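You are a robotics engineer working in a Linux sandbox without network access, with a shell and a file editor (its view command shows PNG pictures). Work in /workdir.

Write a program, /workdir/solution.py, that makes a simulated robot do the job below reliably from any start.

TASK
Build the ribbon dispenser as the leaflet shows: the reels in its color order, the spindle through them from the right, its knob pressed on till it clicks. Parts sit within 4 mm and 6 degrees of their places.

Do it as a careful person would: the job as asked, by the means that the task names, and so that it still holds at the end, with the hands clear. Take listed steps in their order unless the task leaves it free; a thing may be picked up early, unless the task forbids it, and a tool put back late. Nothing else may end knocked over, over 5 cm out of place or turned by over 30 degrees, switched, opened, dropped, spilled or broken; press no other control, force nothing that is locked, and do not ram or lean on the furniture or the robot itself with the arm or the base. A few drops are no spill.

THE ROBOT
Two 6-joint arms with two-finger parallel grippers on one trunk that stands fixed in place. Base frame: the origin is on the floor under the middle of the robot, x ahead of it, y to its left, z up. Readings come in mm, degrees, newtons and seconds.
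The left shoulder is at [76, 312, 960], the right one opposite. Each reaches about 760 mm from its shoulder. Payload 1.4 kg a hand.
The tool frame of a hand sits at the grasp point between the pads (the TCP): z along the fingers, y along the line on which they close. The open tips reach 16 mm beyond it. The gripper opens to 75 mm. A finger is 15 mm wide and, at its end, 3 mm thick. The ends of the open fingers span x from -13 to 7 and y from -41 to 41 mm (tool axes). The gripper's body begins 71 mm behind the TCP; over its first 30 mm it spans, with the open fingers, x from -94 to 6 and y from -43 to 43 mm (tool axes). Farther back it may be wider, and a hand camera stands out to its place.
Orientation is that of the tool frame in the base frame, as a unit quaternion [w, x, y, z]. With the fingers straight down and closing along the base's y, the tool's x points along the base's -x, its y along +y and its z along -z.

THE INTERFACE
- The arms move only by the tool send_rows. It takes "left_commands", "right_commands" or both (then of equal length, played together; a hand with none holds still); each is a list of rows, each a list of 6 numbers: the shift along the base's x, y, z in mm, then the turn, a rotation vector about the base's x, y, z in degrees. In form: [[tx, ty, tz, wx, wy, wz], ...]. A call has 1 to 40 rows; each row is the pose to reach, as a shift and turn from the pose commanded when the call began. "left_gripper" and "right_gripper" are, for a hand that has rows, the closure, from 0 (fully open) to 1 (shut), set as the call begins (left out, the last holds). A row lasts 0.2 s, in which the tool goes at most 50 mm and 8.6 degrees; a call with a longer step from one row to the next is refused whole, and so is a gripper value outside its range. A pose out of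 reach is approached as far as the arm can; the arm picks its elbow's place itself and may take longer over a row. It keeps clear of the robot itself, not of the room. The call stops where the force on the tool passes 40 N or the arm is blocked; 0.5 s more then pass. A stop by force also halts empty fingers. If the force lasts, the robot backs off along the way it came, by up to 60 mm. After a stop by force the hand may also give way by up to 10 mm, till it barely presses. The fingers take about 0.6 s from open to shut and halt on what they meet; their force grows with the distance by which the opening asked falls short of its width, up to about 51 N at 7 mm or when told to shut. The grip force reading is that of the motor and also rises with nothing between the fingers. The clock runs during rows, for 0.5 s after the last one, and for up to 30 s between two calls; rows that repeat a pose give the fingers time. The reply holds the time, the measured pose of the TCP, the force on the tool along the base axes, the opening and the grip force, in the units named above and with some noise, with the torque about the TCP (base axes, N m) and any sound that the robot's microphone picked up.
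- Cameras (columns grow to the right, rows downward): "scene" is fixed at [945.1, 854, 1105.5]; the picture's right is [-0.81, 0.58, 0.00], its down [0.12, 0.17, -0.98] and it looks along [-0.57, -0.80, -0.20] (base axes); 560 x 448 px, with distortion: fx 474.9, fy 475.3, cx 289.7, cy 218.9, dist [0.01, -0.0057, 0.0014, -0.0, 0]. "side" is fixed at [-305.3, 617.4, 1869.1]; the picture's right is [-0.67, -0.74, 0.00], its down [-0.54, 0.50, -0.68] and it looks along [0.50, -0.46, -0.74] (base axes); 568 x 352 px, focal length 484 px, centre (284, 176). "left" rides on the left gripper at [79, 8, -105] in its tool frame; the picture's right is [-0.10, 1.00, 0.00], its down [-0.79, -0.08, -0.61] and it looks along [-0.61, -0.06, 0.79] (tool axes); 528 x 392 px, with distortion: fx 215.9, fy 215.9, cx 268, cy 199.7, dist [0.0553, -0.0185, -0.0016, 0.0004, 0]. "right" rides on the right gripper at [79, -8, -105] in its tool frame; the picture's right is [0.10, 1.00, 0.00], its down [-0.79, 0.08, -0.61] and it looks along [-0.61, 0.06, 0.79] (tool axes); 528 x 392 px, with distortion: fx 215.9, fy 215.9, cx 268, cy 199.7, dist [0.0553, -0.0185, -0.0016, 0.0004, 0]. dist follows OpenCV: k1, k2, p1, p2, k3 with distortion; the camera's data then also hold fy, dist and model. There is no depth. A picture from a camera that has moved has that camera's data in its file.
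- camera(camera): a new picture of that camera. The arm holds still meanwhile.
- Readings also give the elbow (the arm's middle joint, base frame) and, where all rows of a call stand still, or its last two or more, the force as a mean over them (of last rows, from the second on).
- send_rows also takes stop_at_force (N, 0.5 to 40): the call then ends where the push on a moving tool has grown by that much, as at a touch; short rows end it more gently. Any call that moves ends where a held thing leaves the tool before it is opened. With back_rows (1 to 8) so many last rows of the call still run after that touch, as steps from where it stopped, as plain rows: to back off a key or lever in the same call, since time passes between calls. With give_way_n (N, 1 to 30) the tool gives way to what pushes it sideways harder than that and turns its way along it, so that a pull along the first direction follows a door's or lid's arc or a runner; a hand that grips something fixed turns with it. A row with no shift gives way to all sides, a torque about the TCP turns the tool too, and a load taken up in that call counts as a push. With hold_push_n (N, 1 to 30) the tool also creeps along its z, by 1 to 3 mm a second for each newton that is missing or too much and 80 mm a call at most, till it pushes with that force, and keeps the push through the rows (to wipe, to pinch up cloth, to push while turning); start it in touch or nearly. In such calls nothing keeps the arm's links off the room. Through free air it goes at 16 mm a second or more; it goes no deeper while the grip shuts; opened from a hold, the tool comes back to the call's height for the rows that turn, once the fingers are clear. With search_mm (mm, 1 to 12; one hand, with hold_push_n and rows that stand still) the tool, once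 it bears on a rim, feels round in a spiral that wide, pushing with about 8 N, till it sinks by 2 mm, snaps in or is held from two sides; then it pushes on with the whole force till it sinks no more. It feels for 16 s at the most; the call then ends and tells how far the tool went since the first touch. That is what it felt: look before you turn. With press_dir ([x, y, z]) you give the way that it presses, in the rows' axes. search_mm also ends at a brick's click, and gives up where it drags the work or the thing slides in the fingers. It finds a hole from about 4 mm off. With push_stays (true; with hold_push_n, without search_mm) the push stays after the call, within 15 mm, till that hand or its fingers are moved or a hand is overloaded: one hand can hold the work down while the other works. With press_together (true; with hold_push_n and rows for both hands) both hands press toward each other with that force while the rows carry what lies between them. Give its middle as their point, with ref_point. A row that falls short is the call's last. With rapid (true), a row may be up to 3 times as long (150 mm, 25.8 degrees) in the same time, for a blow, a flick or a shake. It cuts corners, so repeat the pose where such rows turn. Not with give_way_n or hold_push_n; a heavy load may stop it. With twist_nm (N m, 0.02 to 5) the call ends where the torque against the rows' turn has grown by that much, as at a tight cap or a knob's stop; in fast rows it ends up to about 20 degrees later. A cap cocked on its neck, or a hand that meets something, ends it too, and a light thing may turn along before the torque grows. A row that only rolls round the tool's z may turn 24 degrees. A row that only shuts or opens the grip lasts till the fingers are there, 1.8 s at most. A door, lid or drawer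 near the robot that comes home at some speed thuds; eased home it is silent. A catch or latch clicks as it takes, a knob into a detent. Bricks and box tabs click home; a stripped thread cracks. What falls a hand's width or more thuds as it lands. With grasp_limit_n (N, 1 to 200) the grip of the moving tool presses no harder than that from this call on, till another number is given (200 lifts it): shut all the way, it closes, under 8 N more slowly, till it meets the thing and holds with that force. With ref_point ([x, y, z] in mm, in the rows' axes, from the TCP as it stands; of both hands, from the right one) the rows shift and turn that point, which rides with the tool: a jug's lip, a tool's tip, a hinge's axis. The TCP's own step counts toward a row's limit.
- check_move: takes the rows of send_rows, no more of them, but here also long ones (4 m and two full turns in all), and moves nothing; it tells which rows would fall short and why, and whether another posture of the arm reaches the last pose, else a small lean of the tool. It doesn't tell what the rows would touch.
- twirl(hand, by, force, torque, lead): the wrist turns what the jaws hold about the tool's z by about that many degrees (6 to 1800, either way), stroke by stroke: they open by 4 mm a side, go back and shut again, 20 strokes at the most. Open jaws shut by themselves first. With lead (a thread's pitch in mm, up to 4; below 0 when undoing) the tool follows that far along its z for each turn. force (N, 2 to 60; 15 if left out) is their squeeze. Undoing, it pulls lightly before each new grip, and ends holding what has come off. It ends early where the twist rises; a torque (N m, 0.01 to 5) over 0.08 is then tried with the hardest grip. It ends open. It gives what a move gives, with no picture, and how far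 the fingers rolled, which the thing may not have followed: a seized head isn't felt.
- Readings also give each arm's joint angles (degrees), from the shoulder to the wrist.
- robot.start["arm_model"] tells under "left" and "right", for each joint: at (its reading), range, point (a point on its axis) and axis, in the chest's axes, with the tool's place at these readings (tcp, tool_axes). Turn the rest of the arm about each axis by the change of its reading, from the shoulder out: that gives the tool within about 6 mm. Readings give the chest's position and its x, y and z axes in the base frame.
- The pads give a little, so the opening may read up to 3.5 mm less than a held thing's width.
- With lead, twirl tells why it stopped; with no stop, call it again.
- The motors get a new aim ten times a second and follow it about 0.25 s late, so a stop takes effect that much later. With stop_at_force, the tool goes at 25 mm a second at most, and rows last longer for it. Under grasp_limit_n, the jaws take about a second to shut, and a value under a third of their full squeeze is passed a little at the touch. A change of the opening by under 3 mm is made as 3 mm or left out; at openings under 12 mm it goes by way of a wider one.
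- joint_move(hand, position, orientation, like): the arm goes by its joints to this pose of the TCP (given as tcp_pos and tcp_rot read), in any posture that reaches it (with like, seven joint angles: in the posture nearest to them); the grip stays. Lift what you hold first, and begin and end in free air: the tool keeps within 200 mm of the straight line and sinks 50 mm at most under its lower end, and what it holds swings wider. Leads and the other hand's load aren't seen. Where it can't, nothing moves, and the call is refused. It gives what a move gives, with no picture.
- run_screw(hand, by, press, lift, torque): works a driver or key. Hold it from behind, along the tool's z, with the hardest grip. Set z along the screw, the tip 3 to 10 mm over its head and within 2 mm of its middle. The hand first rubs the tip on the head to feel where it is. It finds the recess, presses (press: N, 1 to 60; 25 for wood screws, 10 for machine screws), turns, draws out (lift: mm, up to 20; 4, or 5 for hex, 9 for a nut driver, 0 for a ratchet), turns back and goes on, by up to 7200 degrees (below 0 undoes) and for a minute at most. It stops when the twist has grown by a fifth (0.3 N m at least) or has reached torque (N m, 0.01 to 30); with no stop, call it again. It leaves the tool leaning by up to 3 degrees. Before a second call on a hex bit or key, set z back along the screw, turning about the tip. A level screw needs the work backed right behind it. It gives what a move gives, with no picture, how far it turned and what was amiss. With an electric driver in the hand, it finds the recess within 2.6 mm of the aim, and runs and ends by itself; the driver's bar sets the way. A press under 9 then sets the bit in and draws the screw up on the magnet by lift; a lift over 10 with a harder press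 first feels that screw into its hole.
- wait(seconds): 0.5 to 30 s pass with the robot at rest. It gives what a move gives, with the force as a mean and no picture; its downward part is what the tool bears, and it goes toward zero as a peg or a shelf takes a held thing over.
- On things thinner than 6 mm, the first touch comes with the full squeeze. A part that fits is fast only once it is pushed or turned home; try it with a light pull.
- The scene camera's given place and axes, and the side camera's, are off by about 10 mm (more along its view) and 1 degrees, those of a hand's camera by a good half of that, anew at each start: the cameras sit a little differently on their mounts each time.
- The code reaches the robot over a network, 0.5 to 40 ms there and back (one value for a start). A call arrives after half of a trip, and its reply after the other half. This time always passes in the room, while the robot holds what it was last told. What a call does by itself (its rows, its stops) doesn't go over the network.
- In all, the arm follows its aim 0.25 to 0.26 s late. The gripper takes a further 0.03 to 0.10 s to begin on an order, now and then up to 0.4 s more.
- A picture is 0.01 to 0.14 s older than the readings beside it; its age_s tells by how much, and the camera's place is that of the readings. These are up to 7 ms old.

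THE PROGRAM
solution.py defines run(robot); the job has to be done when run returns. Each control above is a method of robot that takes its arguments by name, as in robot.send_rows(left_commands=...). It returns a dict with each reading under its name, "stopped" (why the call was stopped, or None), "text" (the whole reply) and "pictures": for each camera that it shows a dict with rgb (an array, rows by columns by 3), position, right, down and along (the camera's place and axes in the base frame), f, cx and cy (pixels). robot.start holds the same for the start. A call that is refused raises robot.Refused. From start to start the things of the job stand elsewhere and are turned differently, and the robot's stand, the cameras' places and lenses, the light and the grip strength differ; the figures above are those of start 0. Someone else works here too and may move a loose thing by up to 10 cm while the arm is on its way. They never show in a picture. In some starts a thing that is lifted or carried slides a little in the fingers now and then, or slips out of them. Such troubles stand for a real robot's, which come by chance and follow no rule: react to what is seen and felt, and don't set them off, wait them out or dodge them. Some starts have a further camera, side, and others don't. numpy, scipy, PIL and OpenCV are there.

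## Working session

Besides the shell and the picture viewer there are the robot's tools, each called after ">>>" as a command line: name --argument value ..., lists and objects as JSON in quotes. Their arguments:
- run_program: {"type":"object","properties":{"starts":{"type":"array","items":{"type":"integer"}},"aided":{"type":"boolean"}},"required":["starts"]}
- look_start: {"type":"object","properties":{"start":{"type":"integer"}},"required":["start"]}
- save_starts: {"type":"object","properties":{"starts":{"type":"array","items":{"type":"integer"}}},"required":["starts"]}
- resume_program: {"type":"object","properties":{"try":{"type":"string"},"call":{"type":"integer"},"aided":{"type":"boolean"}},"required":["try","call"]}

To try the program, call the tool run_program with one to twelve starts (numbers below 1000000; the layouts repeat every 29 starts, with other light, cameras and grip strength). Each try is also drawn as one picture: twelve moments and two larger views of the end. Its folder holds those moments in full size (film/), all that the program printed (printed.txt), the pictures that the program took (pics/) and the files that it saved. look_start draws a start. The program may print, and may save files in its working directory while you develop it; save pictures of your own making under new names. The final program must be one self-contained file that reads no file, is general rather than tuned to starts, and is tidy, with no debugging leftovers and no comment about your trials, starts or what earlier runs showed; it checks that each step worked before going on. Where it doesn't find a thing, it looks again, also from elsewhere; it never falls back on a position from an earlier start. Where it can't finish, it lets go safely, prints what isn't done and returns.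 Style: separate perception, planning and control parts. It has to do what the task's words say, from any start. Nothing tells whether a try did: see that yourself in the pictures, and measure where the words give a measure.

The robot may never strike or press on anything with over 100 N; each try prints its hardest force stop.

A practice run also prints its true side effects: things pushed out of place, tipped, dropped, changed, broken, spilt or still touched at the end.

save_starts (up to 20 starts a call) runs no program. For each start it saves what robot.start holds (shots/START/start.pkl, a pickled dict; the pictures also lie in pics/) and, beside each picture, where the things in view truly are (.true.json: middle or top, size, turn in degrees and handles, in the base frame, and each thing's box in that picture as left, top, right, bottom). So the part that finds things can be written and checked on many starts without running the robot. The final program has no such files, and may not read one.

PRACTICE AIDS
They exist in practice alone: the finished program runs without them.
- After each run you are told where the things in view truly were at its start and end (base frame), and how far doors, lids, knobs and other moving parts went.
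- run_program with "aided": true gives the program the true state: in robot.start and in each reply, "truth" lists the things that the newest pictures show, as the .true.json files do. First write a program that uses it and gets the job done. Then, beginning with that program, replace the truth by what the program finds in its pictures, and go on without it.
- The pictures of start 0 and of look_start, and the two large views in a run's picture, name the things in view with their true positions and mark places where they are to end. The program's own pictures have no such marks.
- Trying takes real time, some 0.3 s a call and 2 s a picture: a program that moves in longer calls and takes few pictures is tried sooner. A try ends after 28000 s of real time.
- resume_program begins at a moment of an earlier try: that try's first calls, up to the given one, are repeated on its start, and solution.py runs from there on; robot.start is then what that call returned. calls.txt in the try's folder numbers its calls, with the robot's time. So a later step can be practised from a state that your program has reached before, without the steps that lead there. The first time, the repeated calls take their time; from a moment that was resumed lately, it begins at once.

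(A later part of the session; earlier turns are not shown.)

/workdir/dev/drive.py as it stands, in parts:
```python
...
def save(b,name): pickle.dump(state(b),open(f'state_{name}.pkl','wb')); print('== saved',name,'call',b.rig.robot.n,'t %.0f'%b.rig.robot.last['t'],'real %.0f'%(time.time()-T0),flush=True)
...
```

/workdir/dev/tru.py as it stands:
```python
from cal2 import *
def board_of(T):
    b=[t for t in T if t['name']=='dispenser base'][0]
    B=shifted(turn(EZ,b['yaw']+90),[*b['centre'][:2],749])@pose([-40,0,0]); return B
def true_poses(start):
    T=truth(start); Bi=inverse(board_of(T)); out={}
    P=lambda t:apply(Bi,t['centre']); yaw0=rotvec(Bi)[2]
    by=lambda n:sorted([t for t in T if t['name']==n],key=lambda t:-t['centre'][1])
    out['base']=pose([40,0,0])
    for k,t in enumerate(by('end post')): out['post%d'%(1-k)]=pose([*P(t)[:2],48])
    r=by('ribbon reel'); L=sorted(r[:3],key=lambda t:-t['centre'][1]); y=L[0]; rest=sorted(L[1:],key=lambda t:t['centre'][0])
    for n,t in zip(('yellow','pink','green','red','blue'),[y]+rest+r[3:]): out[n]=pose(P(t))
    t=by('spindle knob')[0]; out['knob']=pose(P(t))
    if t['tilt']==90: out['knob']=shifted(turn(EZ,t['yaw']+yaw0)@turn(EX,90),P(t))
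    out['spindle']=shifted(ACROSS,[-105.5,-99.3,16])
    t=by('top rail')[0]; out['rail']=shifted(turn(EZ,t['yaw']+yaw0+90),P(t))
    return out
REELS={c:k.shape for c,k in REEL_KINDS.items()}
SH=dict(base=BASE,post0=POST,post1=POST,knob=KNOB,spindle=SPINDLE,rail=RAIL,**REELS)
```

>>> run_program --starts '[203,204,205,206,207,208,209,210,211,212]'

```text
start 203: the program ran to its end; ended at 1038 s after 542 calls; force stops 0; side effects: none; picture: runs/048_start203/film.png
truly, at the start (base frame, mm): dispenser base middle [555.0, -37.0, 771.0], turned -91.0 degrees; end post middle [607.0, 163.0, 799.0], turned -91.0 degrees; end post middle [607.0, 243.0, 799.0], turned -91.0 degrees; ribbon reel middle [538.0, -253.0, 760.0], turned -142.0 degrees; ribbon reel middle [434.0, 304.0, 760.0], turned -18.0 degrees; ribbon reel middle [497.0, -377.0, 760.0], turned -14.0 degrees; ribbon reel middle [393.0, 164.0, 760.0], turned 178.0 degrees; ribbon reel middle [519.0, 195.0, 760.0], turned 43.0 degrees; reel spindle middle [409.0, -41.0, 765.0], turned 179.0 degrees; top rail middle [680.0, -376.0, 753.0], turned 81.0 degrees; spindle knob middle [360.0, -240.0, 759.0], turned -75.0 degrees; ribbon dispenser board middle [515.0, -36.0, 752.0], turned -91.0 degrees
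truly, at the end (base frame, mm): dispenser base middle [555.0, -37.0, 771.0], turned -91.0 degrees; end post middle [554.0, -119.0, 805.0], turned -90.0 degrees; end post middle [555.0, 45.0, 805.0], turned -91.0 degrees; ribbon reel middle [555.0, 20.0, 802.0], turned 179.0 degrees; ribbon reel middle [555.0, -8.0, 802.0], turned -1.0 degrees; ribbon reel middle [555.0, -36.0, 802.0], turned -1.0 degrees; ribbon reel middle [554.0, -64.0, 802.0], turned 179.0 degrees; ribbon reel middle [554.0, -92.0, 802.0], turned -1.0 degrees; reel spindle middle [554.0, -40.0, 802.0], turned 179.0 degrees; top rail middle [555.0, -36.0, 849.0], turned 89.0 degrees; spindle knob middle [555.0, 62.0, 802.0], turned -1.0 degrees
The ribbon dispenser is built.

start 204: the program ran to its end; ended at 1094 s after 576 calls; force stops 0; side effects: none; picture: runs/048_start204/film.png
truly, at the start (base frame, mm): dispenser base middle [498.0, 58.0, 771.0], turned -90.0 degrees; end post middle [547.0, 258.0, 799.0], turned -90.0 degrees; end post middle [546.0, 338.0, 799.0], turned -90.0 degrees; ribbon reel middle [425.0, -144.0, 760.0], turned -65.0 degrees; ribbon reel middle [388.0, 441.0, 760.0], turned -34.0 degrees; ribbon reel middle [397.0, -233.0, 760.0], turned -151.0 degrees; ribbon reel middle [367.0, 257.0, 760.0], turned -159.0 degrees; ribbon reel middle [451.0, 308.0, 760.0], turned -122.0 degrees; reel spindle middle [352.0, 52.0, 765.0], turned -180.0 degrees; top rail middle [613.0, -251.0, 757.0], turned -169.0 degrees; spindle knob middle [355.0, -166.0, 759.0], turned 127.0 degrees; ribbon dispenser board middle [458.0, 58.0, 752.0], turned -90.0 degrees
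truly, at the end (base frame, mm): dispenser base middle [498.0, 58.0, 771.0], turned -90.0 degrees; end post middle [498.0, -24.0, 805.0], turned -90.0 degrees; end post middle [498.0, 140.0, 805.0], turned -90.0 degrees; ribbon reel middle [498.0, 115.0, 802.0], turned 0.0 degrees; ribbon reel middle [498.0, 87.0, 802.0], turned 0.0 degrees; ribbon reel middle [498.0, 59.0, 802.0], turned -180.0 degrees; ribbon reel middle [498.0, 31.0, 802.0], turned 0.0 degrees; ribbon reel middle [498.0, 1.0, 802.0], turned 0.0 degrees; reel spindle middle [498.0, 55.0, 802.0], turned -180.0 degrees; top rail middle [498.0, 58.0, 849.0], turned -90.0 degrees; spindle knob middle [498.0, 157.0, 802.0], turned 0.0 degrees
green reel: the green reel is 52 mm and 0 degrees from where it was
The ribbon dispenser is built.

start 205: the program ran to its end; ended at 1202 s after 629 calls; force stops 0; side effects: none; picture: runs/048_start205/film.png
truly, at the start (base frame, mm): dispenser base middle [555.0, 10.0, 771.0], turned -90.0 degrees; end post middle [605.0, 210.0, 799.0], turned -90.0 degrees; end post middle [605.0, 290.0, 799.0], turned -90.0 degrees; ribbon reel middle [499.0, -164.0, 760.0], turned 103.0 degrees; ribbon reel middle [425.0, 310.0, 760.0], turned 127.0 degrees; ribbon reel middle [518.0, -268.0, 760.0], turned -125.0 degrees; ribbon reel middle [468.0, 180.0, 760.0], turned 177.0 degrees; ribbon reel middle [510.0, 260.0, 760.0], turned -122.0 degrees; reel spindle middle [409.0, 5.0, 765.0], turned -180.0 degrees; top rail middle [712.0, -310.0, 753.0], turned -15.0 degrees; spindle knob middle [429.0, -200.0, 759.0], turned 107.0 degrees
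truly, at the end (base frame, mm): dispenser base middle [555.0, 11.0, 771.0], turned -90.0 degrees; end post middle [555.0, -71.0, 805.0], turned -90.0 degrees; end post middle [555.0, 93.0, 805.0], turned -90.0 degrees; ribbon reel middle [555.0, 67.0, 802.0], turned 180.0 degrees; ribbon reel middle [555.0, 39.0, 802.0], turned 180.0 degrees; ribbon reel middle [555.0, 11.0, 802.0], turned 180.0 degrees; ribbon reel middle [555.0, -17.0, 802.0], turned 180.0 degrees; ribbon reel middle [555.0, -45.0, 802.0], turned 180.0 degrees; reel spindle middle [555.0, 6.0, 802.0], turned 180.0 degrees; top rail middle [555.0, 11.0, 849.0], turned 90.0 degrees; spindle knob middle [555.0, 109.0, 802.0], turned 180.0 degrees
green reel: the green reel is 70 mm and 0 degrees from where it was
knob: the knob is not seen where it should be
The ribbon dispenser is built.

start 206: the program ran to its end; ended at 1033 s after 551 calls; force stops 0; side effects: none; picture: runs/048_start206/film.png
truly, at the start (base frame, mm): dispenser base middle [450.0, 60.0, 771.0], turned -89.0 degrees; end post middle [498.0, 261.0, 799.0], turned -89.0 degrees; end post middle [498.0, 341.0, 799.0], turned -89.0 degrees; ribbon reel middle [381.0, -146.0, 760.0], turned 167.0 degrees; ribbon reel middle [318.0, 373.0, 760.0], turned -102.0 degrees; ribbon reel middle [395.0, -340.0, 760.0], turned -80.0 degrees; ribbon reel middle [348.0, 218.0, 760.0], turned 66.0 degrees; ribbon reel middle [403.0, 310.0, 760.0], turned -121.0 degrees; reel spindle middle [305.0, 53.0, 765.0], turned -179.0 degrees; top rail middle [513.0, -271.0, 763.0], turned 86.0 degrees; spindle knob middle [268.0, -233.0, 759.0], turned -18.0 degrees; ribbon dispenser board middle [410.0, 60.0, 752.0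], turned -89.0 degrees
truly, at the end (base frame, mm): dispenser base middle [450.0, 60.0, 771.0], turned -89.0 degrees; end post middle [451.0, -22.0, 805.0], turned -89.0 degrees; end post middle [449.0, 142.0, 805.0], turned -89.0 degrees; ribbon reel middle [450.0, 116.0, 802.0], turned 1.0 degrees; ribbon reel middle [450.0, 89.0, 803.0], turned 1.0 degrees; ribbon reel middle [450.0, 61.0, 802.0], turned 1.0 degrees; ribbon reel middle [451.0, 33.0, 802.0], turned -179.0 degrees; ribbon reel middle [451.0, 5.0, 802.0], turned -179.0 degrees; reel spindle middle [450.0, 56.0, 802.0], turned -179.0 degrees; top rail middle [450.0, 60.0, 849.0], turned 91.0 degrees; spindle knob middle [449.0, 158.0, 802.0], turned -179.0 degrees; ribbon dispenser board middle [410.0, 60.0, 752.0], turned -89.0 degrees
pink reel: a move ended early (out of reach)
The ribbon dispenser is built.

start 207: the program ran to its end; ended at 1117 s after 579 calls; force stops 0; side effects: none; picture: runs/048_start207/film.png
truly, at the start (base frame, mm): dispenser base middle [455.0, -40.0, 771.0], turned -90.0 degrees; end post middle [505.0, 160.0, 799.0], turned -90.0 degrees; end post middle [505.0, 240.0, 799.0], turned -90.0 degrees; ribbon reel middle [449.0, -210.0, 760.0], turned -136.0 degrees; ribbon reel middle [354.0, 330.0, 760.0], turned 29.0 degrees; ribbon reel middle [423.0, -390.0, 760.0], turned -61.0 degrees; ribbon reel middle [325.0, 160.0, 760.0], turned -159.0 degrees; ribbon reel middle [421.0, 189.0, 760.0], turned 112.0 degrees; reel spindle middle [309.0, -46.0, 765.0], turned -180.0 degrees; top rail middle [549.0, -351.0, 761.0], turned 70.0 degrees; spindle knob middle [334.0, -283.0, 759.0], turned 90.0 degrees; ribbon dispenser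 board middle [415.0, -40.0, 752.0], turned -90.0 degrees
truly, at the end (base frame, mm): dispenser base middle [455.0, -40.0, 771.0], turned -90.0 degrees; end post middle [455.0, -122.0, 805.0], turned -90.0 degrees; end post middle [455.0, 42.0, 805.0], turned -90.0 degrees; ribbon reel middle [455.0, 17.0, 802.0], turned -180.0 degrees; ribbon reel middle [455.0, -12.0, 802.0], turned -180.0 degrees; ribbon reel middle [455.0, -39.0, 802.0], turned 0.0 degrees; ribbon reel middle [455.0, -68.0, 802.0], turned -180.0 degrees; ribbon reel middle [455.0, -95.0, 803.0], turned -180.0 degrees; reel spindle middle [455.0, -44.0, 802.0], turned -180.0 degrees; top rail middle [455.0, -40.0, 849.0], turned 90.0 degrees; spindle knob middle [455.0, 59.0, 802.0], turned -180.0 degrees
pink reel: the pink reel is 67 mm and 0 degrees from where it was
The ribbon dispenser is built.

start 208: the program ran to its end; ended at 1104 s after 565 calls; force stops 0; side effects: none; picture: runs/048_start208/film.png
truly, at the start (base frame, mm): dispenser base middle [455.0, 10.0, 771.0], turned -90.0 degrees; end post middle [505.0, 210.0, 799.0], turned -90.0 degrees; end post middle [505.0, 290.0, 799.0], turned -90.0 degrees; ribbon reel middle [403.0, -187.0, 760.0], turned 33.0 degrees; ribbon reel middle [341.0, 388.0, 760.0], turned -65.0 degrees; ribbon reel middle [398.0, -378.0, 760.0], turned 34.0 degrees; ribbon reel middle [299.0, 225.0, 760.0], turned 7.0 degrees; ribbon reel middle [410.0, 260.0, 760.0], turned -122.0 degrees; reel spindle middle [309.0, 5.0, 765.0], turned -180.0 degrees; top rail middle [586.0, -310.0, 758.0], turned -172.0 degrees; spindle knob middle [278.0, -223.0, 759.0], turned -18.0 degrees; ribbon dispenser board middle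 [415.0, 10.0, 752.0], turned -90.0 degrees
truly, at the end (base frame, mm): dispenser base middle [455.0, 10.0, 771.0], turned -90.0 degrees; end post middle [455.0, -72.0, 805.0], turned -90.0 degrees; end post middle [455.0, 92.0, 805.0], turned -90.0 degrees; ribbon reel middle [455.0, 67.0, 802.0], turned 0.0 degrees; ribbon reel middle [455.0, 39.0, 802.0], turned -180.0 degrees; ribbon reel middle [455.0, 10.0, 802.0], turned -180.0 degrees; ribbon reel middle [455.0, -17.0, 802.0], turned -180.0 degrees; ribbon reel middle [455.0, -45.0, 802.0], turned -180.0 degrees; reel spindle middle [455.0, 7.0, 802.0], turned -180.0 degrees; top rail middle [455.0, 10.0, 849.0], turned -90.0 degrees; spindle knob middle [455.0, 109.0, 802.0], turned -180.0 degrees
spindle: no clear way is found for the right arm
spindle: no clear way is found for the right arm
The ribbon dispenser is built.

start 209: the program ran to its end; ended at 1215 s after 618 calls; force stops 0; side effects: none; picture: runs/048_start209/film.png
truly, at the start (base frame, mm): dispenser base middle [501.0, -133.0, 771.0], turned -90.0 degrees; end post middle [551.0, 67.0, 799.0], turned -90.0 degrees; end post middle [551.0, 147.0, 799.0], turned -90.0 degrees; ribbon reel middle [529.0, -317.0, 760.0], turned 47.0 degrees; ribbon reel middle [412.0, 205.0, 760.0], turned -108.0 degrees; ribbon reel middle [504.0, -511.0, 760.0], turned 65.0 degrees; ribbon reel middle [367.0, 31.0, 760.0], turned 28.0 degrees; ribbon reel middle [456.0, 117.0, 760.0], turned -122.0 degrees; reel spindle middle [355.0, -138.0, 765.0], turned 180.0 degrees; top rail middle [639.0, -478.0, 752.0], turned 105.0 degrees; spindle knob middle [376.0, -406.0, 759.0], turned -155.0 degrees; ribbon dispenser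 board middle [461.0, -133.0, 752.0], turned -90.0 degrees
truly, at the end (base frame, mm): dispenser base middle [501.0, -133.0, 771.0], turned -90.0 degrees; end post middle [501.0, -215.0, 805.0], turned -90.0 degrees; end post middle [501.0, -51.0, 805.0], turned -90.0 degrees; ribbon reel middle [501.0, -77.0, 802.0], turned 0.0 degrees; ribbon reel middle [501.0, -104.0, 802.0], turned 0.0 degrees; ribbon reel middle [501.0, -132.0, 802.0], turned 180.0 degrees; ribbon reel middle [501.0, -160.0, 802.0], turned 0.0 degrees; ribbon reel middle [501.0, -188.0, 802.0], turned 0.0 degrees; reel spindle middle [501.0, -136.0, 802.0], turned -180.0 degrees; top rail middle [501.0, -133.0, 849.0], turned 90.0 degrees; spindle knob middle [501.0, -34.0, 802.0], turned 180.0 degrees; ribbon dispenser board middle [461.0, -133.0, 752.0], turned -90.0 degrees
top rail: the top rail is not where it was
The ribbon dispenser is built.

start 210: the program ran to its end; ended at 1069 s after 574 calls; force stops 0; side effects: none; picture: runs/048_start210/film.png
truly, at the start (base frame, mm): dispenser base middle [509.0, -48.0, 771.0], turned -91.0 degrees; end post middle [561.0, 152.0, 799.0], turned -91.0 degrees; end post middle [562.0, 232.0, 799.0], turned -91.0 degrees; ribbon reel middle [466.0, -267.0, 760.0], turned 89.0 degrees; ribbon reel middle [410.0, 245.0, 760.0], turned 93.0 degrees; ribbon reel middle [494.0, -438.0, 760.0], turned 150.0 degrees; ribbon reel middle [331.0, 127.0, 760.0], turned -122.0 degrees; ribbon reel middle [466.0, 169.0, 760.0], turned 86.0 degrees; reel spindle middle [363.0, -52.0, 765.0], turned 179.0 degrees; top rail middle [620.0, -325.0, 755.0], turned 8.0 degrees; spindle knob middle [375.0, -377.0, 759.0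], turned 124.0 degrees; ribbon dispenser board middle [469.0, -47.0, 752.0], turned -91.0 degrees
truly, at the end (base frame, mm): dispenser base middle [509.0, -48.0, 771.0], turned -91.0 degrees; end post middle [508.0, -130.0, 805.0], turned -91.0 degrees; end post middle [509.0, 34.0, 805.0], turned -91.0 degrees; ribbon reel middle [509.0, 9.0, 802.0], turned -1.0 degrees; ribbon reel middle [509.0, -19.0, 802.0], turned -1.0 degrees; ribbon reel middle [509.0, -47.0, 802.0], turned 179.0 degrees; ribbon reel middle [508.0, -76.0, 802.0], turned 179.0 degrees; ribbon reel middle [508.0, -104.0, 802.0], turned 179.0 degrees; reel spindle middle [508.0, -51.0, 802.0], turned 179.0 degrees; top rail middle [508.0, -48.0, 849.0], turned 89.0 degrees; spindle knob middle [510.0, 51.0, 802.0], turned -1.0 degrees
The ribbon dispenser is built.

start 211: the program ran to its end; ended at 1464 s after 718 calls; force stops 0; side effects: none; picture: runs/048_start211/film.png
truly, at the start (base frame, mm): dispenser base middle [610.0, -91.0, 771.0], turned -90.0 degrees; end post middle [659.0, 110.0, 799.0], turned -90.0 degrees; end post middle [658.0, 190.0, 799.0], turned -90.0 degrees; ribbon reel middle [535.0, -290.0, 760.0], turned -133.0 degrees; ribbon reel middle [475.0, 256.0, 760.0], turned 52.0 degrees; ribbon reel middle [500.0, -479.0, 760.0], turned 177.0 degrees; ribbon reel middle [439.0, 111.0, 760.0], turned -124.0 degrees; ribbon reel middle [563.0, 159.0, 760.0], turned -122.0 degrees; reel spindle middle [465.0, -97.0, 765.0], turned -180.0 degrees; top rail middle [723.0, -242.0, 755.0], turned -83.0 degrees; spindle knob middle [455.0, -343.0, 759.0], turned -135.0 degrees
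truly, at the end (base frame, mm): dispenser base middle [610.0, -91.0, 771.0], turned -90.0 degrees; end post middle [610.0, -172.0, 805.0], turned -90.0 degrees; end post middle [609.0, -8.0, 805.0], turned -90.0 degrees; ribbon reel middle [610.0, -34.0, 802.0], turned 0.0 degrees; ribbon reel middle [610.0, -62.0, 802.0], turned -180.0 degrees; ribbon reel middle [610.0, -90.0, 802.0], turned 0.0 degrees; ribbon reel middle [610.0, -118.0, 802.0], turned 0.0 degrees; ribbon reel middle [611.0, -146.0, 802.0], turned -180.0 degrees; reel spindle middle [610.0, -94.0, 802.0], turned -180.0 degrees; top rail middle [610.0, -91.0, 849.0], turned -90.0 degrees; spindle knob middle [609.0, 9.0, 802.0], turned -180.0 degrees
The ribbon dispenser is built.

start 212: the program ran to its end; ended at 1286 s after 666 calls; force stops 0; side effects: none; picture: runs/048_start212/film.png
truly, at the start (base frame, mm): dispenser base middle [555.0, -140.0, 771.0], turned -90.0 degrees; end post middle [605.0, 60.0, 799.0], turned -90.0 degrees; end post middle [605.0, 140.0, 799.0], turned -90.0 degrees; ribbon reel middle [546.0, -335.0, 760.0], turned 2.0 degrees; ribbon reel middle [472.0, 229.0, 760.0], turned -142.0 degrees; ribbon reel middle [563.0, -462.0, 760.0], turned -5.0 degrees; ribbon reel middle [378.0, 45.0, 760.0], turned -135.0 degrees; ribbon reel middle [510.0, 110.0, 760.0], turned -122.0 degrees; reel spindle middle [409.0, -146.0, 765.0], turned -180.0 degrees; top rail middle [691.0, -482.0, 753.0], turned -107.0 degrees; spindle knob middle [406.0, -425.0, 759.0], turned 161.0 degrees; ribbon dispenser board middle [515.0, -140.0, 752.0], turned -90.0 degrees
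truly, at the end (base frame, mm): dispenser base middle [555.0, -140.0, 771.0], turned -90.0 degrees; end post middle [555.0, -222.0, 805.0], turned -90.0 degrees; end post middle [555.0, -58.0, 805.0], turned -90.0 degrees; ribbon reel middle [555.0, -83.0, 803.0], turned -180.0 degrees; ribbon reel middle [555.0, -111.0, 802.0], turned -180.0 degrees; ribbon reel middle [555.0, -139.0, 802.0], turned 0.0 degrees; ribbon reel middle [555.0, -167.0, 802.0], turned 0.0 degrees; ribbon reel middle [555.0, -196.0, 803.0], turned -180.0 degrees; reel spindle middle [555.0, -143.0, 802.0], turned -180.0 degrees; top rail middle [554.0, -139.0, 849.0], turned -90.0 degrees; spindle knob middle [555.0, -41.0, 802.0], turned -180.0 degrees; ribbon dispenser board middle [515.0, -140.0, 752.0], turned -90.0 degrees
blue reel: the blue reel is 92 mm and 0 degrees from where it was
top rail: a move ended early (stopped in row 6 (right hand): the held thing left the tool; the commanded pose is now the measured one)
top rail: a move ended early (stopped in row 8 (right hand): the held thing left the tool; the commanded pose is now the measured one)
The ribbon dispenser is built.
```

View /workdir/runs/048_start212/film.png

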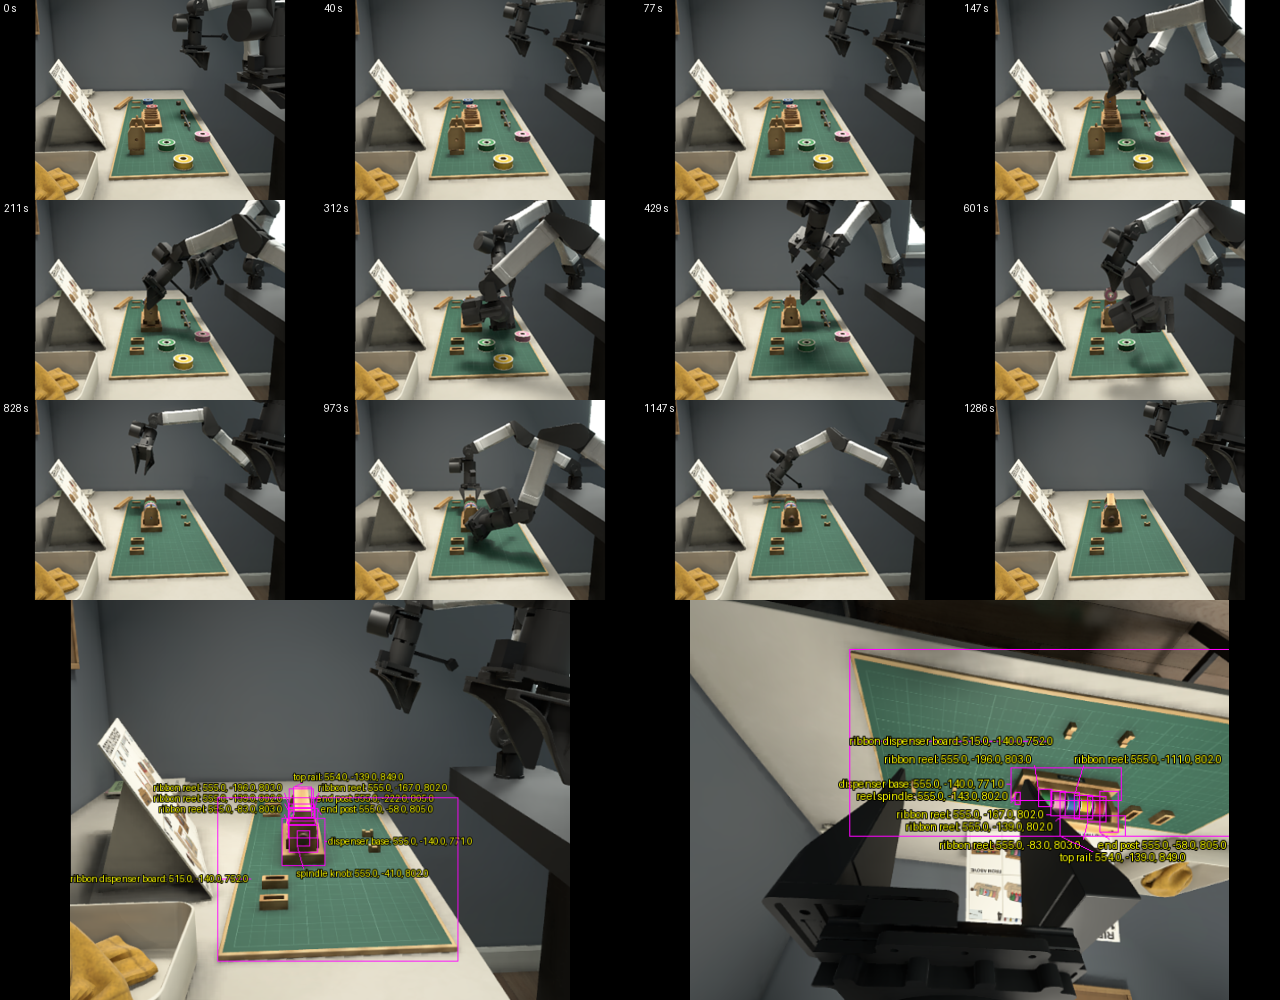

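```bash
cd /workdir; cp solution.py dev/solution_048.py; cp -r src dev/src_048; ls runs/048_start212; for s in runs/048_start2*; do echo "$s $(grep -ci 'snap\|click' $s/calls.txt) $(grep -ci 'thud' $s/calls.txt)"; done; head -5 runs/048_start212/calls.txt | cut -c1-300; grep -n "left the tool" runs/048_start212/calls.txt | cut -c1-300
```

```text
calls.txt
film
film.png
pics
printed.txt
solution.py
runs/048_start203 0 0
runs/048_start204 0 0
runs/048_start205 0 0
runs/048_start206 0 0
runs/048_start207 0 0
runs/048_start208 0 0
runs/048_start209 0 0
runs/048_start210 0 0
runs/048_start211 0 0
runs/048_start212 0 0
1 0.9 s joint_move
2 2.0 s joint_move
3 4.7 s send_rows
4 4.7 s camera
5 7.7 s send_rows
```

```bash
cd /workdir && grep -n "stop\|left" runs/048_start212/calls.txt | head; tail -130 runs/048_start212/calls.txt | awk '{printf "%s:%s:%s  ", $1,$2,$4} END {print ""}'; ls runs/048_start212/pics | grep png | tail -50 | tr '\n' ' '
```

```text
537:1032.8:camera  538:1038.0:send_rows  539:1038.1:check_move  540:1041.0:send_rows  541:1041.0:camera  542:1043.7:send_rows  543:1045.0:send_rows  544:1046.3:send_rows  545:1051.7:send_rows  546:1054.6:send_rows  547:1054.7:check_move  548:1063.2:send_rows  549:1064.7:send_rows  550:1064.7:camera  551:1065.0:check_move  552:1073.5:send_rows  553:1076.0:send_rows  554:1076.0:camera  555:1080.0:send_rows  556:1080.0:check_move  557:1087.7:send_rows  558:1087.7:camera  559:1090.8:send_rows  560:1090.8:camera  561:1092.6:send_rows  562:1093.9:send_rows  563:1095.2:send_rows  564:1096.7:send_rows  565:1099.0:send_rows  566:1099.0:camera  567:1099.7:check_move  568:1102.0:send_rows  569:1102.8:joint_move  570:1103.7:send_rows  571:1105.0:send_rows  572:1105.9:send_rows  573:1107.2:send_rows  574:1110.0:send_rows  575:1110.1:check_move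  576:1113.3:send_rows  577:1113.4:camera  578:1113.6:check_move  579:1122.1:send_rows  580:1123.0:send_rows  581:1123.0:camera  582:1127.1:send_rows  583:1127.1:check_move  584:1134.4:send_rows  585:1134.4:camera  586:1137.5:send_rows  587:1137.5:camera  588:1139.2:send_rows  589:1140.6:send_rows  590:1141.9:send_rows  591:1143.2:send_rows  592:1144.5:send_rows  593:1146.9:send_rows  594:1146.9:camera  595:1147.5:check_move  596:1150.2:send_rows  597:1150.9:joint_move  598:1151.8:send_rows  599:1153.1:send_rows  600:1154.0:send_rows  601:1155.3:send_rows  602:1158.1:send_rows  603:1158.2:check_move  604:1161.5:send_rows  605:1161.5:camera  606:1161.7:check_move  607:1170.2:send_rows  608:1171.1:send_rows  609:1171.1:camera  610:1174.7:send_rows  611:1174.7:check_move  612:1182.1:send_rows  613:1182.1:camera  614:1185.3:send_rows  615:1185.3:camera  616:1187.1:send_rows  617:1188.4:send_rows  618:1190.7:send_rows  619:1190.7:camera  620:1191.4:check_move  621:1199.3:send_rows  622:1199.5:check_move  623:1199.5:check_move  624:1206.8:send_rows  625:1206.8:camera  626:1206.9:camera  627:1210.1:send_rows  628:1211.4:send_rows  629:1212.8:send_rows  630:1214.1:send_rows  631:1215.4:send_rows  632:1216.7:send_rows  633:1218.0:send_rows  634:1218.1:camera  635:1218.4:check_move  636:1218.4:check_move  637:1227.0:send_rows  638:1228.1:send_rows  639:1228.1:camera  640:1228.2:camera  641:1231.0:send_rows  642:1232.3:send_rows  643:1233.7:send_rows  644:1236.4:send_rows  645:1237.9:send_rows  646:1238.8:send_rows  647:1240.2:send_rows  648:1242.9:send_rows  649:1242.9:camera  650:1243.0:camera  651:1244.0:check_move  652:1250.8:send_rows  653:1250.9:check_move  654:1259.5:send_rows  655:1261.0:send_rows  656:1261.0:camera  657:1261.2:check_move  658:1269.7:send_rows  659:1272.6:send_rows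  660:1272.6:camera  661:1275.9:send_rows  662:1277.2:send_rows  663:1277.3:check_move  664:1279.1:send_rows  665:1279.1:check_move  666:1286.0:send_rows  
487_right.png 491_right.png 495_right.png 500_right.png 502_right.png 507_right.png 511_right.png 516_right.png 519_right.png 523_right.png 530_left.png 532_left.png 535_left.png 541_left.png 542_right.png 543_right.png 547_left.png 548_right.png 552_right.png 555_right.png 561_left.png 577_left.png 578_right.png 584_right.png 589_right.png 593_right.png 602_right.png 606_right.png 611_right.png 613_right.png 619_right.png 630_right.png 634_right.png 638_right.png 640_right.png 648_right.png 659_right.png 663_right.png 667_right.png 669_right.png 673_right.png 679_right.png 680_left.png 689_left.png 694_right.png 695_left.png 704_right.png 705_left.png 711_right.png 715_right.png 
```

>>> look_start --start 987654

```text
t: 0.0
left_tcp_pos: [302.0, 257.7, 977.2]
left_tcp_rot: [0.005, 0.005, 1.0, 0.002]
left_contact_force: [0.0, 0.2, 0.5]
left_torque: [0.01, 0.01, -0.04]
left_opening: 74.9
left_finger_force: 0.2
left_joint angles: [8.7, 3.2, 0.0, 101.9, 74.4, 90.3, 8.1]
left_elbow: [93.9, 295.0, 1224.1]
right_tcp_pos: [269.8, -13.3, 978.8]
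right_tcp_rot: [-0.002, -0.01, 1.0, 0.013]
right_contact_force: [-0.2, 0.4, 0.0]
right_torque: [0.02, 0.01, 0.01]
right_opening: 74.9
right_finger_force: 0.0
right_joint angles: [48.1, 24.2, 0.0, 75.5, 79.4, 88.8, 46.9]
right_elbow: [146.0, -205.0, 1201.1]
chest position: [-0.2, -0.1, 960.0]
chest axes: [[1.0, 0.0, 0.0], [0.0, 1.0, 0.0], [0.0, 0.0, 1.0]]
pictures: runs/049_start987654/pics/000_scene.png, runs/049_start987654/pics/000_right.png, runs/049_start987654/pics/000_left.png, runs/049_start987654/pics/000_side.png
```

```bash
cd /workdir && python3 - <<'E'
from PIL import Image
r='runs/048_start212/pics/'
names=['613_right','619_right','630_right','634_right','640_right','648_right','659_right','663_right','669_right','673_right','711_right','715_right']
W,H=400,297
im=Image.new('RGB',(W*4,H*3))
for i,n in enumerate(names):
    im.paste(Image.open(r+n+'.png').resize((W,H)),(i%4*W,i//4*H))
im.save('view/a.png')
E
```

```text
(no output)
```

View /workdir/view/a.png

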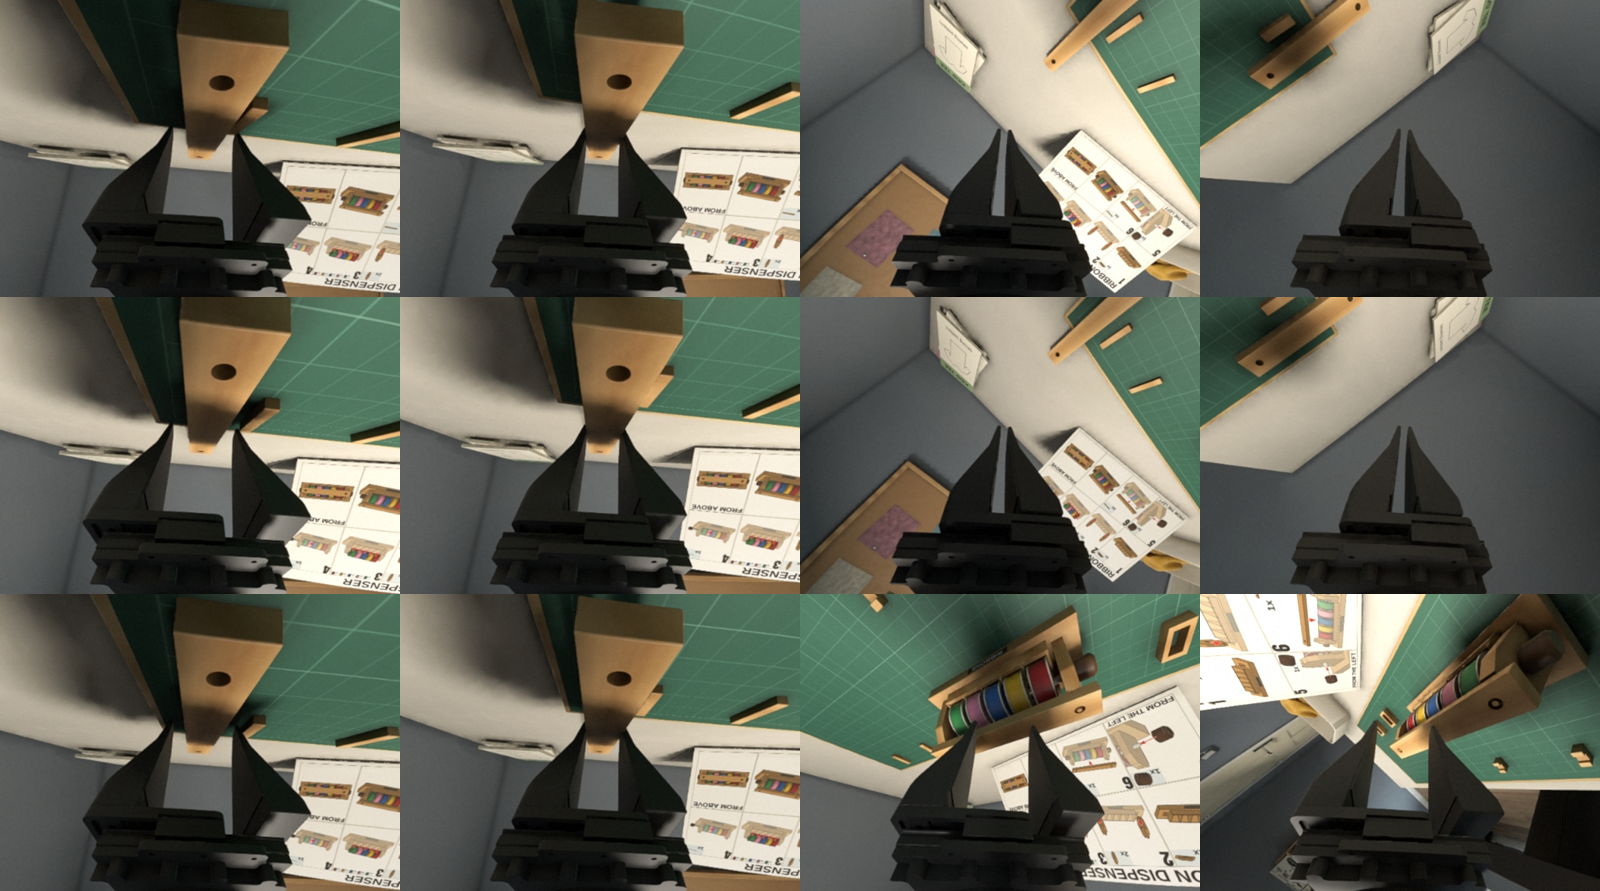

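```bash
cd /workdir && cat dev/full.py; cat dev/drive.py | head -150; cp dev/full.py solution.py
```

```text
import sys
sys.path.insert(0,'/workdir/dev')
from drive import *
@guarded
def run(robot):
    b=start(robot)
    wrap(Scout,'survey',lambda *a:save(b,'survey'))
    wrap(Builder,'fit',lambda b,r,pre,part:pre or save(b,str(b.kit.parts.index(part))),lambda b,part:part.seated)
    try: b.build()
    except (GiveUp,Setback) as e: print('GIVEUP',e)
    b.withdraw()
"""Development harness: logs, pickles state, keeps pictures with overlays."""
import lib
from lib import *
from tru import board_of
import traceback,functools
LOG=[]; MOVES=[]
class Counting:
    def __init__(s,robot): s._r=robot; s.n=0; s.last=robot.start; s.truth=robot.start.get('truth'); s.texts=[]
    def __getattr__(s,k):
        v=getattr(s._r,k)
        if k in('start','Refused') or not callable(v): return v
        def f(**kw):
            s.n+=1; r=v(**kw)
            if 't' in r: s.last=r
            if r.get('truth'): s.truth=r['truth']
            tx=r.get('text','')
            odd=[l for l in tx.split('\n') if l and not l.startswith(('t:','left_','right_','chest','Picture','picture','left joints allow','right joints allow')) and 'stops so far' not in l]
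            if odd and k!='camera' and tx!='every row is in reach': print('   [%d] %s'%(s.n,' | '.join(odd)[:260]))
            return r
        return f
def state(b):
    return dict(n=b.rig.robot.n,arms=[{k:v for k,v in vars(a).items() if k not in('rig','load')} for a in b.rig.arms],
        parts=[dict({k:v for k,v in vars(p).items() if k not in('kind','shape','holder','seat')},holder=p.holder.name if p.holder else None) for p in [b.kit.base]+b.kit.parts])
def save(b,name): pickle.dump(state(b),open(f'state_{name}.pkl','wb')); print('== saved',name,'call',b.rig.robot.n,'t %.0f'%b.rig.robot.last['t'],'real %.0f'%(time.time()-T0),flush=True)
def restore(b,path):
    s=pickle.load(open(path,'rb')) if isinstance(path,str) else path
    if hasattr(b.rig,'robot'): b.rig.robot.n=s['n']
    for a,d in zip(b.rig.arms,s['arms']): vars(a).update(d); a.load=None
    for p,d in zip([b.kit.base]+b.kit.parts,s['parts']):
        vars(p).update(d); p.holder={a.name:a for a in b.rig.arms}.get(d['holder'])
        if p.holder: p.holder.load=p
def f1(v): return '['+' '.join('%.1f'%x for x in np.ravel(v))+']'
def wrap(cls,name,after=None,before=None):
    old=getattr(cls,name)
    @functools.wraps(old)
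    def new(self,*a,**k):
        pre=before(self,*a,**k) if before else None
        r=old(self,*a,**k)
        if after: after(self,r,pre,*a,**k)
        return r
    setattr(cls,name,new)
def desc(T):
    z=T[:3,2]; return 'yaw%.0f tilt%.0f'%(np.degrees(np.arctan2(z[1],z[0])),np.degrees(np.arccos(np.clip(-z[2],-1,1))))
def rel(kit,part):
    home=part.kind.nearest(kit.home(part),part.pose); d=difference(part.pose,home); R=kit.base.lies[:3,:3].T
    return 'tips '+f1((apply(part.pose,part.kind.tips)-apply(home,part.kind.tips))@R.T)+' turn '+f1(R@d[3:])
T0=time.time()
def instrument(level=1):
    def looked(w,p,pre,arm):
        LOG.append(dict(n=w.rig.robot.n,arm=arm.name,pose=p.pose,located=p.located,state=state(types.SimpleNamespace(rig=w.rig,kit=w.kit)) if 0 else None,
           tool=arm.tool(),opening=arm.opening,parts={q.name:q.pose for q in [w.kit.base]+w.kit.parts},K=p.K,dist=p.dist,rgb=p.rgb,read=np.eye(4),q=arm.q,way=arm.way,hands=[(SHAPE_ID.get(id(s)),T) for s,T in p.hands],spread=p.spread))
        if level>1 or not p.located: print('   [%d] look %s %s'%(w.rig.robot.n,arm.name,'model off '+f1(difference(p.pose,pre)) if p.located else 'NOT located'))
    wrap(Watch,'look',looked,lambda w,arm:arm.model.camera(arm.q,arm.way))
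    def upd(w,r,pre,part,pictures,*a,**k):
        if part.pose is not None:
            for e in LOG[-len(pictures):]: e['parts'][part.name]=part.pose
        d=difference(part.pose,pre) if pre is not None and part.pose is not None else None
        if r is Seen.HIDDEN: print('   [%d] %s hidden'%(w.rig.robot.n,part.name)); return
        r=r in(True,Seen.THERE)
        if level>1 or not r or d is None or norm(d)>2.5: print('   [%d] %s%s %s'%(w.rig.robot.n,part.name,' held' if part.holder else '','NOT SURE' if not r else 'moved '+f1(d) if d is not None else 'at '+f1(origin(part.pose))))
    for n in('follow','search'): wrap(Watch,n,upd,lambda w,part,*a,**k:part.pose)
    def planned(t,r,pre,*a):
        hold,ch=r; cost=hold.cost; print('[%d] PLAN %s: %s w%d %s'%(t.planner.rig.robot.n,t.part.name,hold.arm.name,hold.grasp.width,desc(t.part.pose@hold.grasp.tool)),'direct' if not ch else 'ASIDE' if not ch[0] else ('air' if ch[2] else 'mat')+' to %s w%d at %s'%(ch[0].arm.name,ch[0].grasp.width,f1(origin(ch[1]))),'cost %.1f  %.1fs'%(cost,time.time()-pre))
    wrap(Raking,'plan',lambda t,r,pre:print('[%d] RAKE'%t.planner.rig.robot.n,r[1].name,'from',f1(origin(r[0].before)),'at',f1(r[0].place),f1(r[0].way),r[0].length,'to',f1(origin(r[0].after)),'turn %.0f'%difference(r[0].after,r[0].before)[5]))
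    wrap(Transfer,"plan",planned,lambda t,*a:time.time())
    wrap(Seater,'measure',lambda s,r,pre,arms,*ps,**k:print('   [%d] measured'%s.rig.robot.n,rel(s.kit,arms[0].load),'base',f1(difference(s.kit.base.lies,pre)[[0,1,5]])),lambda s,*a,**k:s.kit.base.lies)
    def lined(arm,r,pre,path,free=True):
        if arm.load and not free and B and norm(origin(arm.load.pose)-origin(B[0].kit.home(arm.load)))<arm.load.kind.entry+30: print('   [%d] line ->'%arm.rig.robot.n,rel(B[0].kit,arm.load),'F',f1(arm.rig.robot.last[arm.name+'_contact_force']),*(['spindle',rel(B[0].kit,B[0].kit.spindle)] if arm.load is B[0].kit.knob else []))
    wrap(Rig,'send',lambda rig,r,pre,commands,**k:len(commands)>1 and print('   [%d] press'%rig.robot.n,rel(B[0].kit,B[0].kit.knob),rel(B[0].kit,B[0].kit.spindle),f1([rig.robot.last[s+'_contact_force'][1] for s in SIDES])))
    wrap(Arm,'follow',lined)
    wrap(Arm,'follow',lambda a,r,pre,path,free=True:MOVES.append(dict(pre,name=a.name,n=a.rig.robot.n,path=np.array(path),end=a.q,free=free,load=bool(a.load))),lambda a,*x,**k:dict(start=a.q,way=a.way,lag=a.lag.copy()))
    def aimed_(s,r,pre,part,mouth,aside):
        arm=part.holder; w=s.kit.base.lies[:3,:3]@part.kind.way_in; sl=arm.stroke_for(apply(part.pose,part.kind.tips).mean(0),w)[1]; old=part.in_hand; h=s.kit.progress(part)[0]-mouth
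        part.in_hand=inverse(arm.tool())@shifted(part.pose,sl*h); print('   [%d] aimed in %d, J%d, hover %.1f'%(s.rig.robot.n,s.rig.robot.n-pre,np.argmax(abs(r))+1,h),rel(s.kit,part),'aside',f1(aside)); part.in_hand=old
    wrap(Seater,'aim',aimed_,lambda s,*a:s.rig.robot.n)
    wrap(Handler,'grasp',lambda h,r,pre,part,arm,g,**k:print('   [%d] grasped, opening %.1f'%(h.rig.robot.n,arm.opening)))
    wrap(Scout,'review',lambda s,r,pre:print('[%d] REVIEW'%s.rig.robot.n,' '.join('%.1f/%.1f/%.1f'%s.kit.progress(p) for p in s.kit.parts if p.seated)))
    def checked(s,r,pre,part,eyes,*a): print('[%d] %s %s'%(s.rig.robot.n,'SEATED' if part.seated else 'NOT SEEN SEATED',part.name),rel(s.kit,part),'base',f1(difference(s.kit.base.lies,pose([40,0,0]))[[0,1,5]]))
    wrap(Seater,'check',checked)
import types
B=[]
SHAPES=dict(f1=FINGERS[1],f2=FINGERS[-1],palm=PALM,cam=CAMERA_HOUSING,wrist=WRIST_LINK,fore=FOREARM_LINK); SHAPE_ID={id(v):k for k,v in SHAPES.items()}
def start(robot,resume=None,level=1):
    instrument(level); b=Builder(Counting(robot)); B.append(b)
    if resume: restore(b,resume)
    return b
def finish():
    pickle.dump(LOG,open('log.pkl','wb')); pickle.dump(MOVES,open('moves.pkl','wb')); print('calls',B[0].rig.robot.n,'pictures',len(LOG),'real %.0f'%(time.time()-T0))
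def guarded(f):
    def run(robot):
        real=sys.stdout; sys.stdout=open('full.txt','w',buffering=1)
        try: f(robot)
        except Exception: print(''.join(traceback.format_exc().splitlines(True)[-5:]))
        finally:
            finish(); sys.stdout.close(); sys.stdout=real
            L=open('full.txt').read().splitlines(); import re
            keep=[l for l in L if re.match(r'[a-zA-Z]',l) or 'stopped' in l]
            print('\n'.join(l[:140] for l in keep[-8:])); print('seated:',[p.name[:3] for p in B[0].kit.parts if p.seated])
    return run
```

```bash
cd /workdir && cat src/p_handling.py
```

```text
class Handler:
    """Takes parts, passes them from hand to hand and lays them down."""

    RAKE_FORCE = 3.5

    def __init__(self, mover, watch):
        self.mover, self.watch, self.planner = mover, watch, mover.planner
        self.rig, self.kit = watch.rig, watch.kit

    def _see(self, part, arm, tool):
        """Checks in a new picture that the part is still where a tool pose, given in its frame, was planned for."""
        planned, pictures = part.pose, [self.watch.look(arm)]
        if self.watch.follow(part, pictures) is Seen.GONE:
            if part.holder and not pictures[0].located:
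                raise Setback(f"the {part.name} is not seen in the other hand")
            if not part.holder and not part.seated and not self.watch.search(part, pictures):
                part.doubtful = True
                raise Setback(f"the {part.name} is not where it was")
        if not part.holder:
            part.lies = part.kind.nearest(part.lies, planned)
        moved, turned = norm(difference(part.pose @ tool, planned @ tool).reshape(2, 3))
        if moved > 9 or turned > 12:
            part.doubtful = not part.holder
            raise Setback(f"the {part.name} is {moved:.0f} mm and {turned:.0f} degrees from where it was")

    def grasp(self, part, arm, grasp, alone=True):
        """Closes a hand on a part, where it lies or as the other hand holds it."""
        if abs(arm.opening - open_width(grasp)) > 3:
            arm.grip(open_width(grasp))
        self.mover.travel(arm, arm.model.joints_for(backed(part.pose @ grasp.tool, STAND_OFF)), alone)
        self._see(part, arm, grasp.tool)
        arm.line(part.pose @ grasp.tool)
        self._see(part, arm, grasp.tool)
        tool = part.pose @ grasp.tool
        arm.settle(tool, [(0, 0, 8)], tolerances(tool, (1.8, 1.5, 1.5), (2.5, 3, 2.5)), 4)
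        T = part.pose
        arm.grip(0, part.kind.squeeze)
        if not -4.5 < arm.opening - grasp.width < 3:
            part.doubtful = not part.holder
            raise Setback(f"the fingers stand {arm.opening:.0f} mm apart on the {part.name}")
        if part.holder:
            self.let_go(part)
        arm.load, part.holder, part.grasp, part.seated, part.setbacks_in_hand = part, arm, grasp, False, 0
        part.in_hand = squared(inverse(arm.tool()) @ T, grasp)

    def let_go(self, part):
        arm = part.holder
        self.mover.open_hand(arm, open_width(part.grasp, 16))
        part.lies, part.holder, arm.load = part.pose, None, None
        self.mover.draw_back(arm)

    def measure_hold(self, part):
        if self.watch.follow(part, [self.watch.look(part.holder)]) is Seen.GONE:
            part.doubtful = True
            raise Setback(f"the {part.name} is not seen in the hand")

    def pick(self, part, hold, way_out):
        self.grasp(part, hold.arm, hold.grasp)
        hold.arm.line(shifted(hold.arm.tool(), way_out), free=False)
        self.measure_hold(part)

    def hand_over(self, part, taker, station):
        giver = part.holder
        self.mover.travel(giver, giver.model.joints_for(station @ inverse(part.in_hand)))
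        self.measure_hold(part)
        self.grasp(part, taker.arm, taker.grasp, alone=False)
        self.measure_hold(part)

    def lay_down(self, part, station):
        arm = part.holder
        self.mover.travel(arm, arm.model.joints_for(shifted(station, LIFT * EZ) @ inverse(part.in_hand)))
        self.watch.follow(part, [self.watch.look(arm)])
        arm.line(shifted(station, 0.5 * EZ) @ inverse(part.in_hand), free=False)
        self.let_go(part)
        part.doubtful = self.watch.follow(part, [self.watch.look(arm)]) is not Seen.THERE or part is self.kit.knob

    def rake(self, part):
        """Draws a part that no grasp reaches nearer with the shut fingertips.

        Fingers that lean over the part would ride up on it, so they are pressed down.
        """
        stroke, arm, start, end = Raking(self.planner, part).plan()
        arm.grip(0, 10)
        self.mover.travel(arm, arm.model.joints_for(shifted(start, LIFT * EZ)))
        self._see(part, arm, inverse(part.lies) @ start)
        arm.line(start)
        arm.settle(start, [(0, 0, 16)], tolerances(np.eye(4), (2.5, 2.5, 1.2), (3, 3, 3)), 3)
        part.lies, part.doubtful = stroke.after, True
        down = arm.bend(-EZ * self.RAKE_FORCE * (start[:3, 2] @ stroke.way < -0.3), origin(start))
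        arm.follow(arm.straight(arm.tool(), end, 5) + down, free=False)
        arm.line(shifted(arm.tool(), 1.5 * LIFT * EZ - 8 * stroke.way), free=False)

    def put_aside(self, part):
        """Lays a part on the mat, if it is held."""
        if part.holder:
            transfer = Transfer(self.planner, part)
            self.lay_down(part, transfer.spot_aside(transfer.present_hold()))
            part.doubtful = True
```

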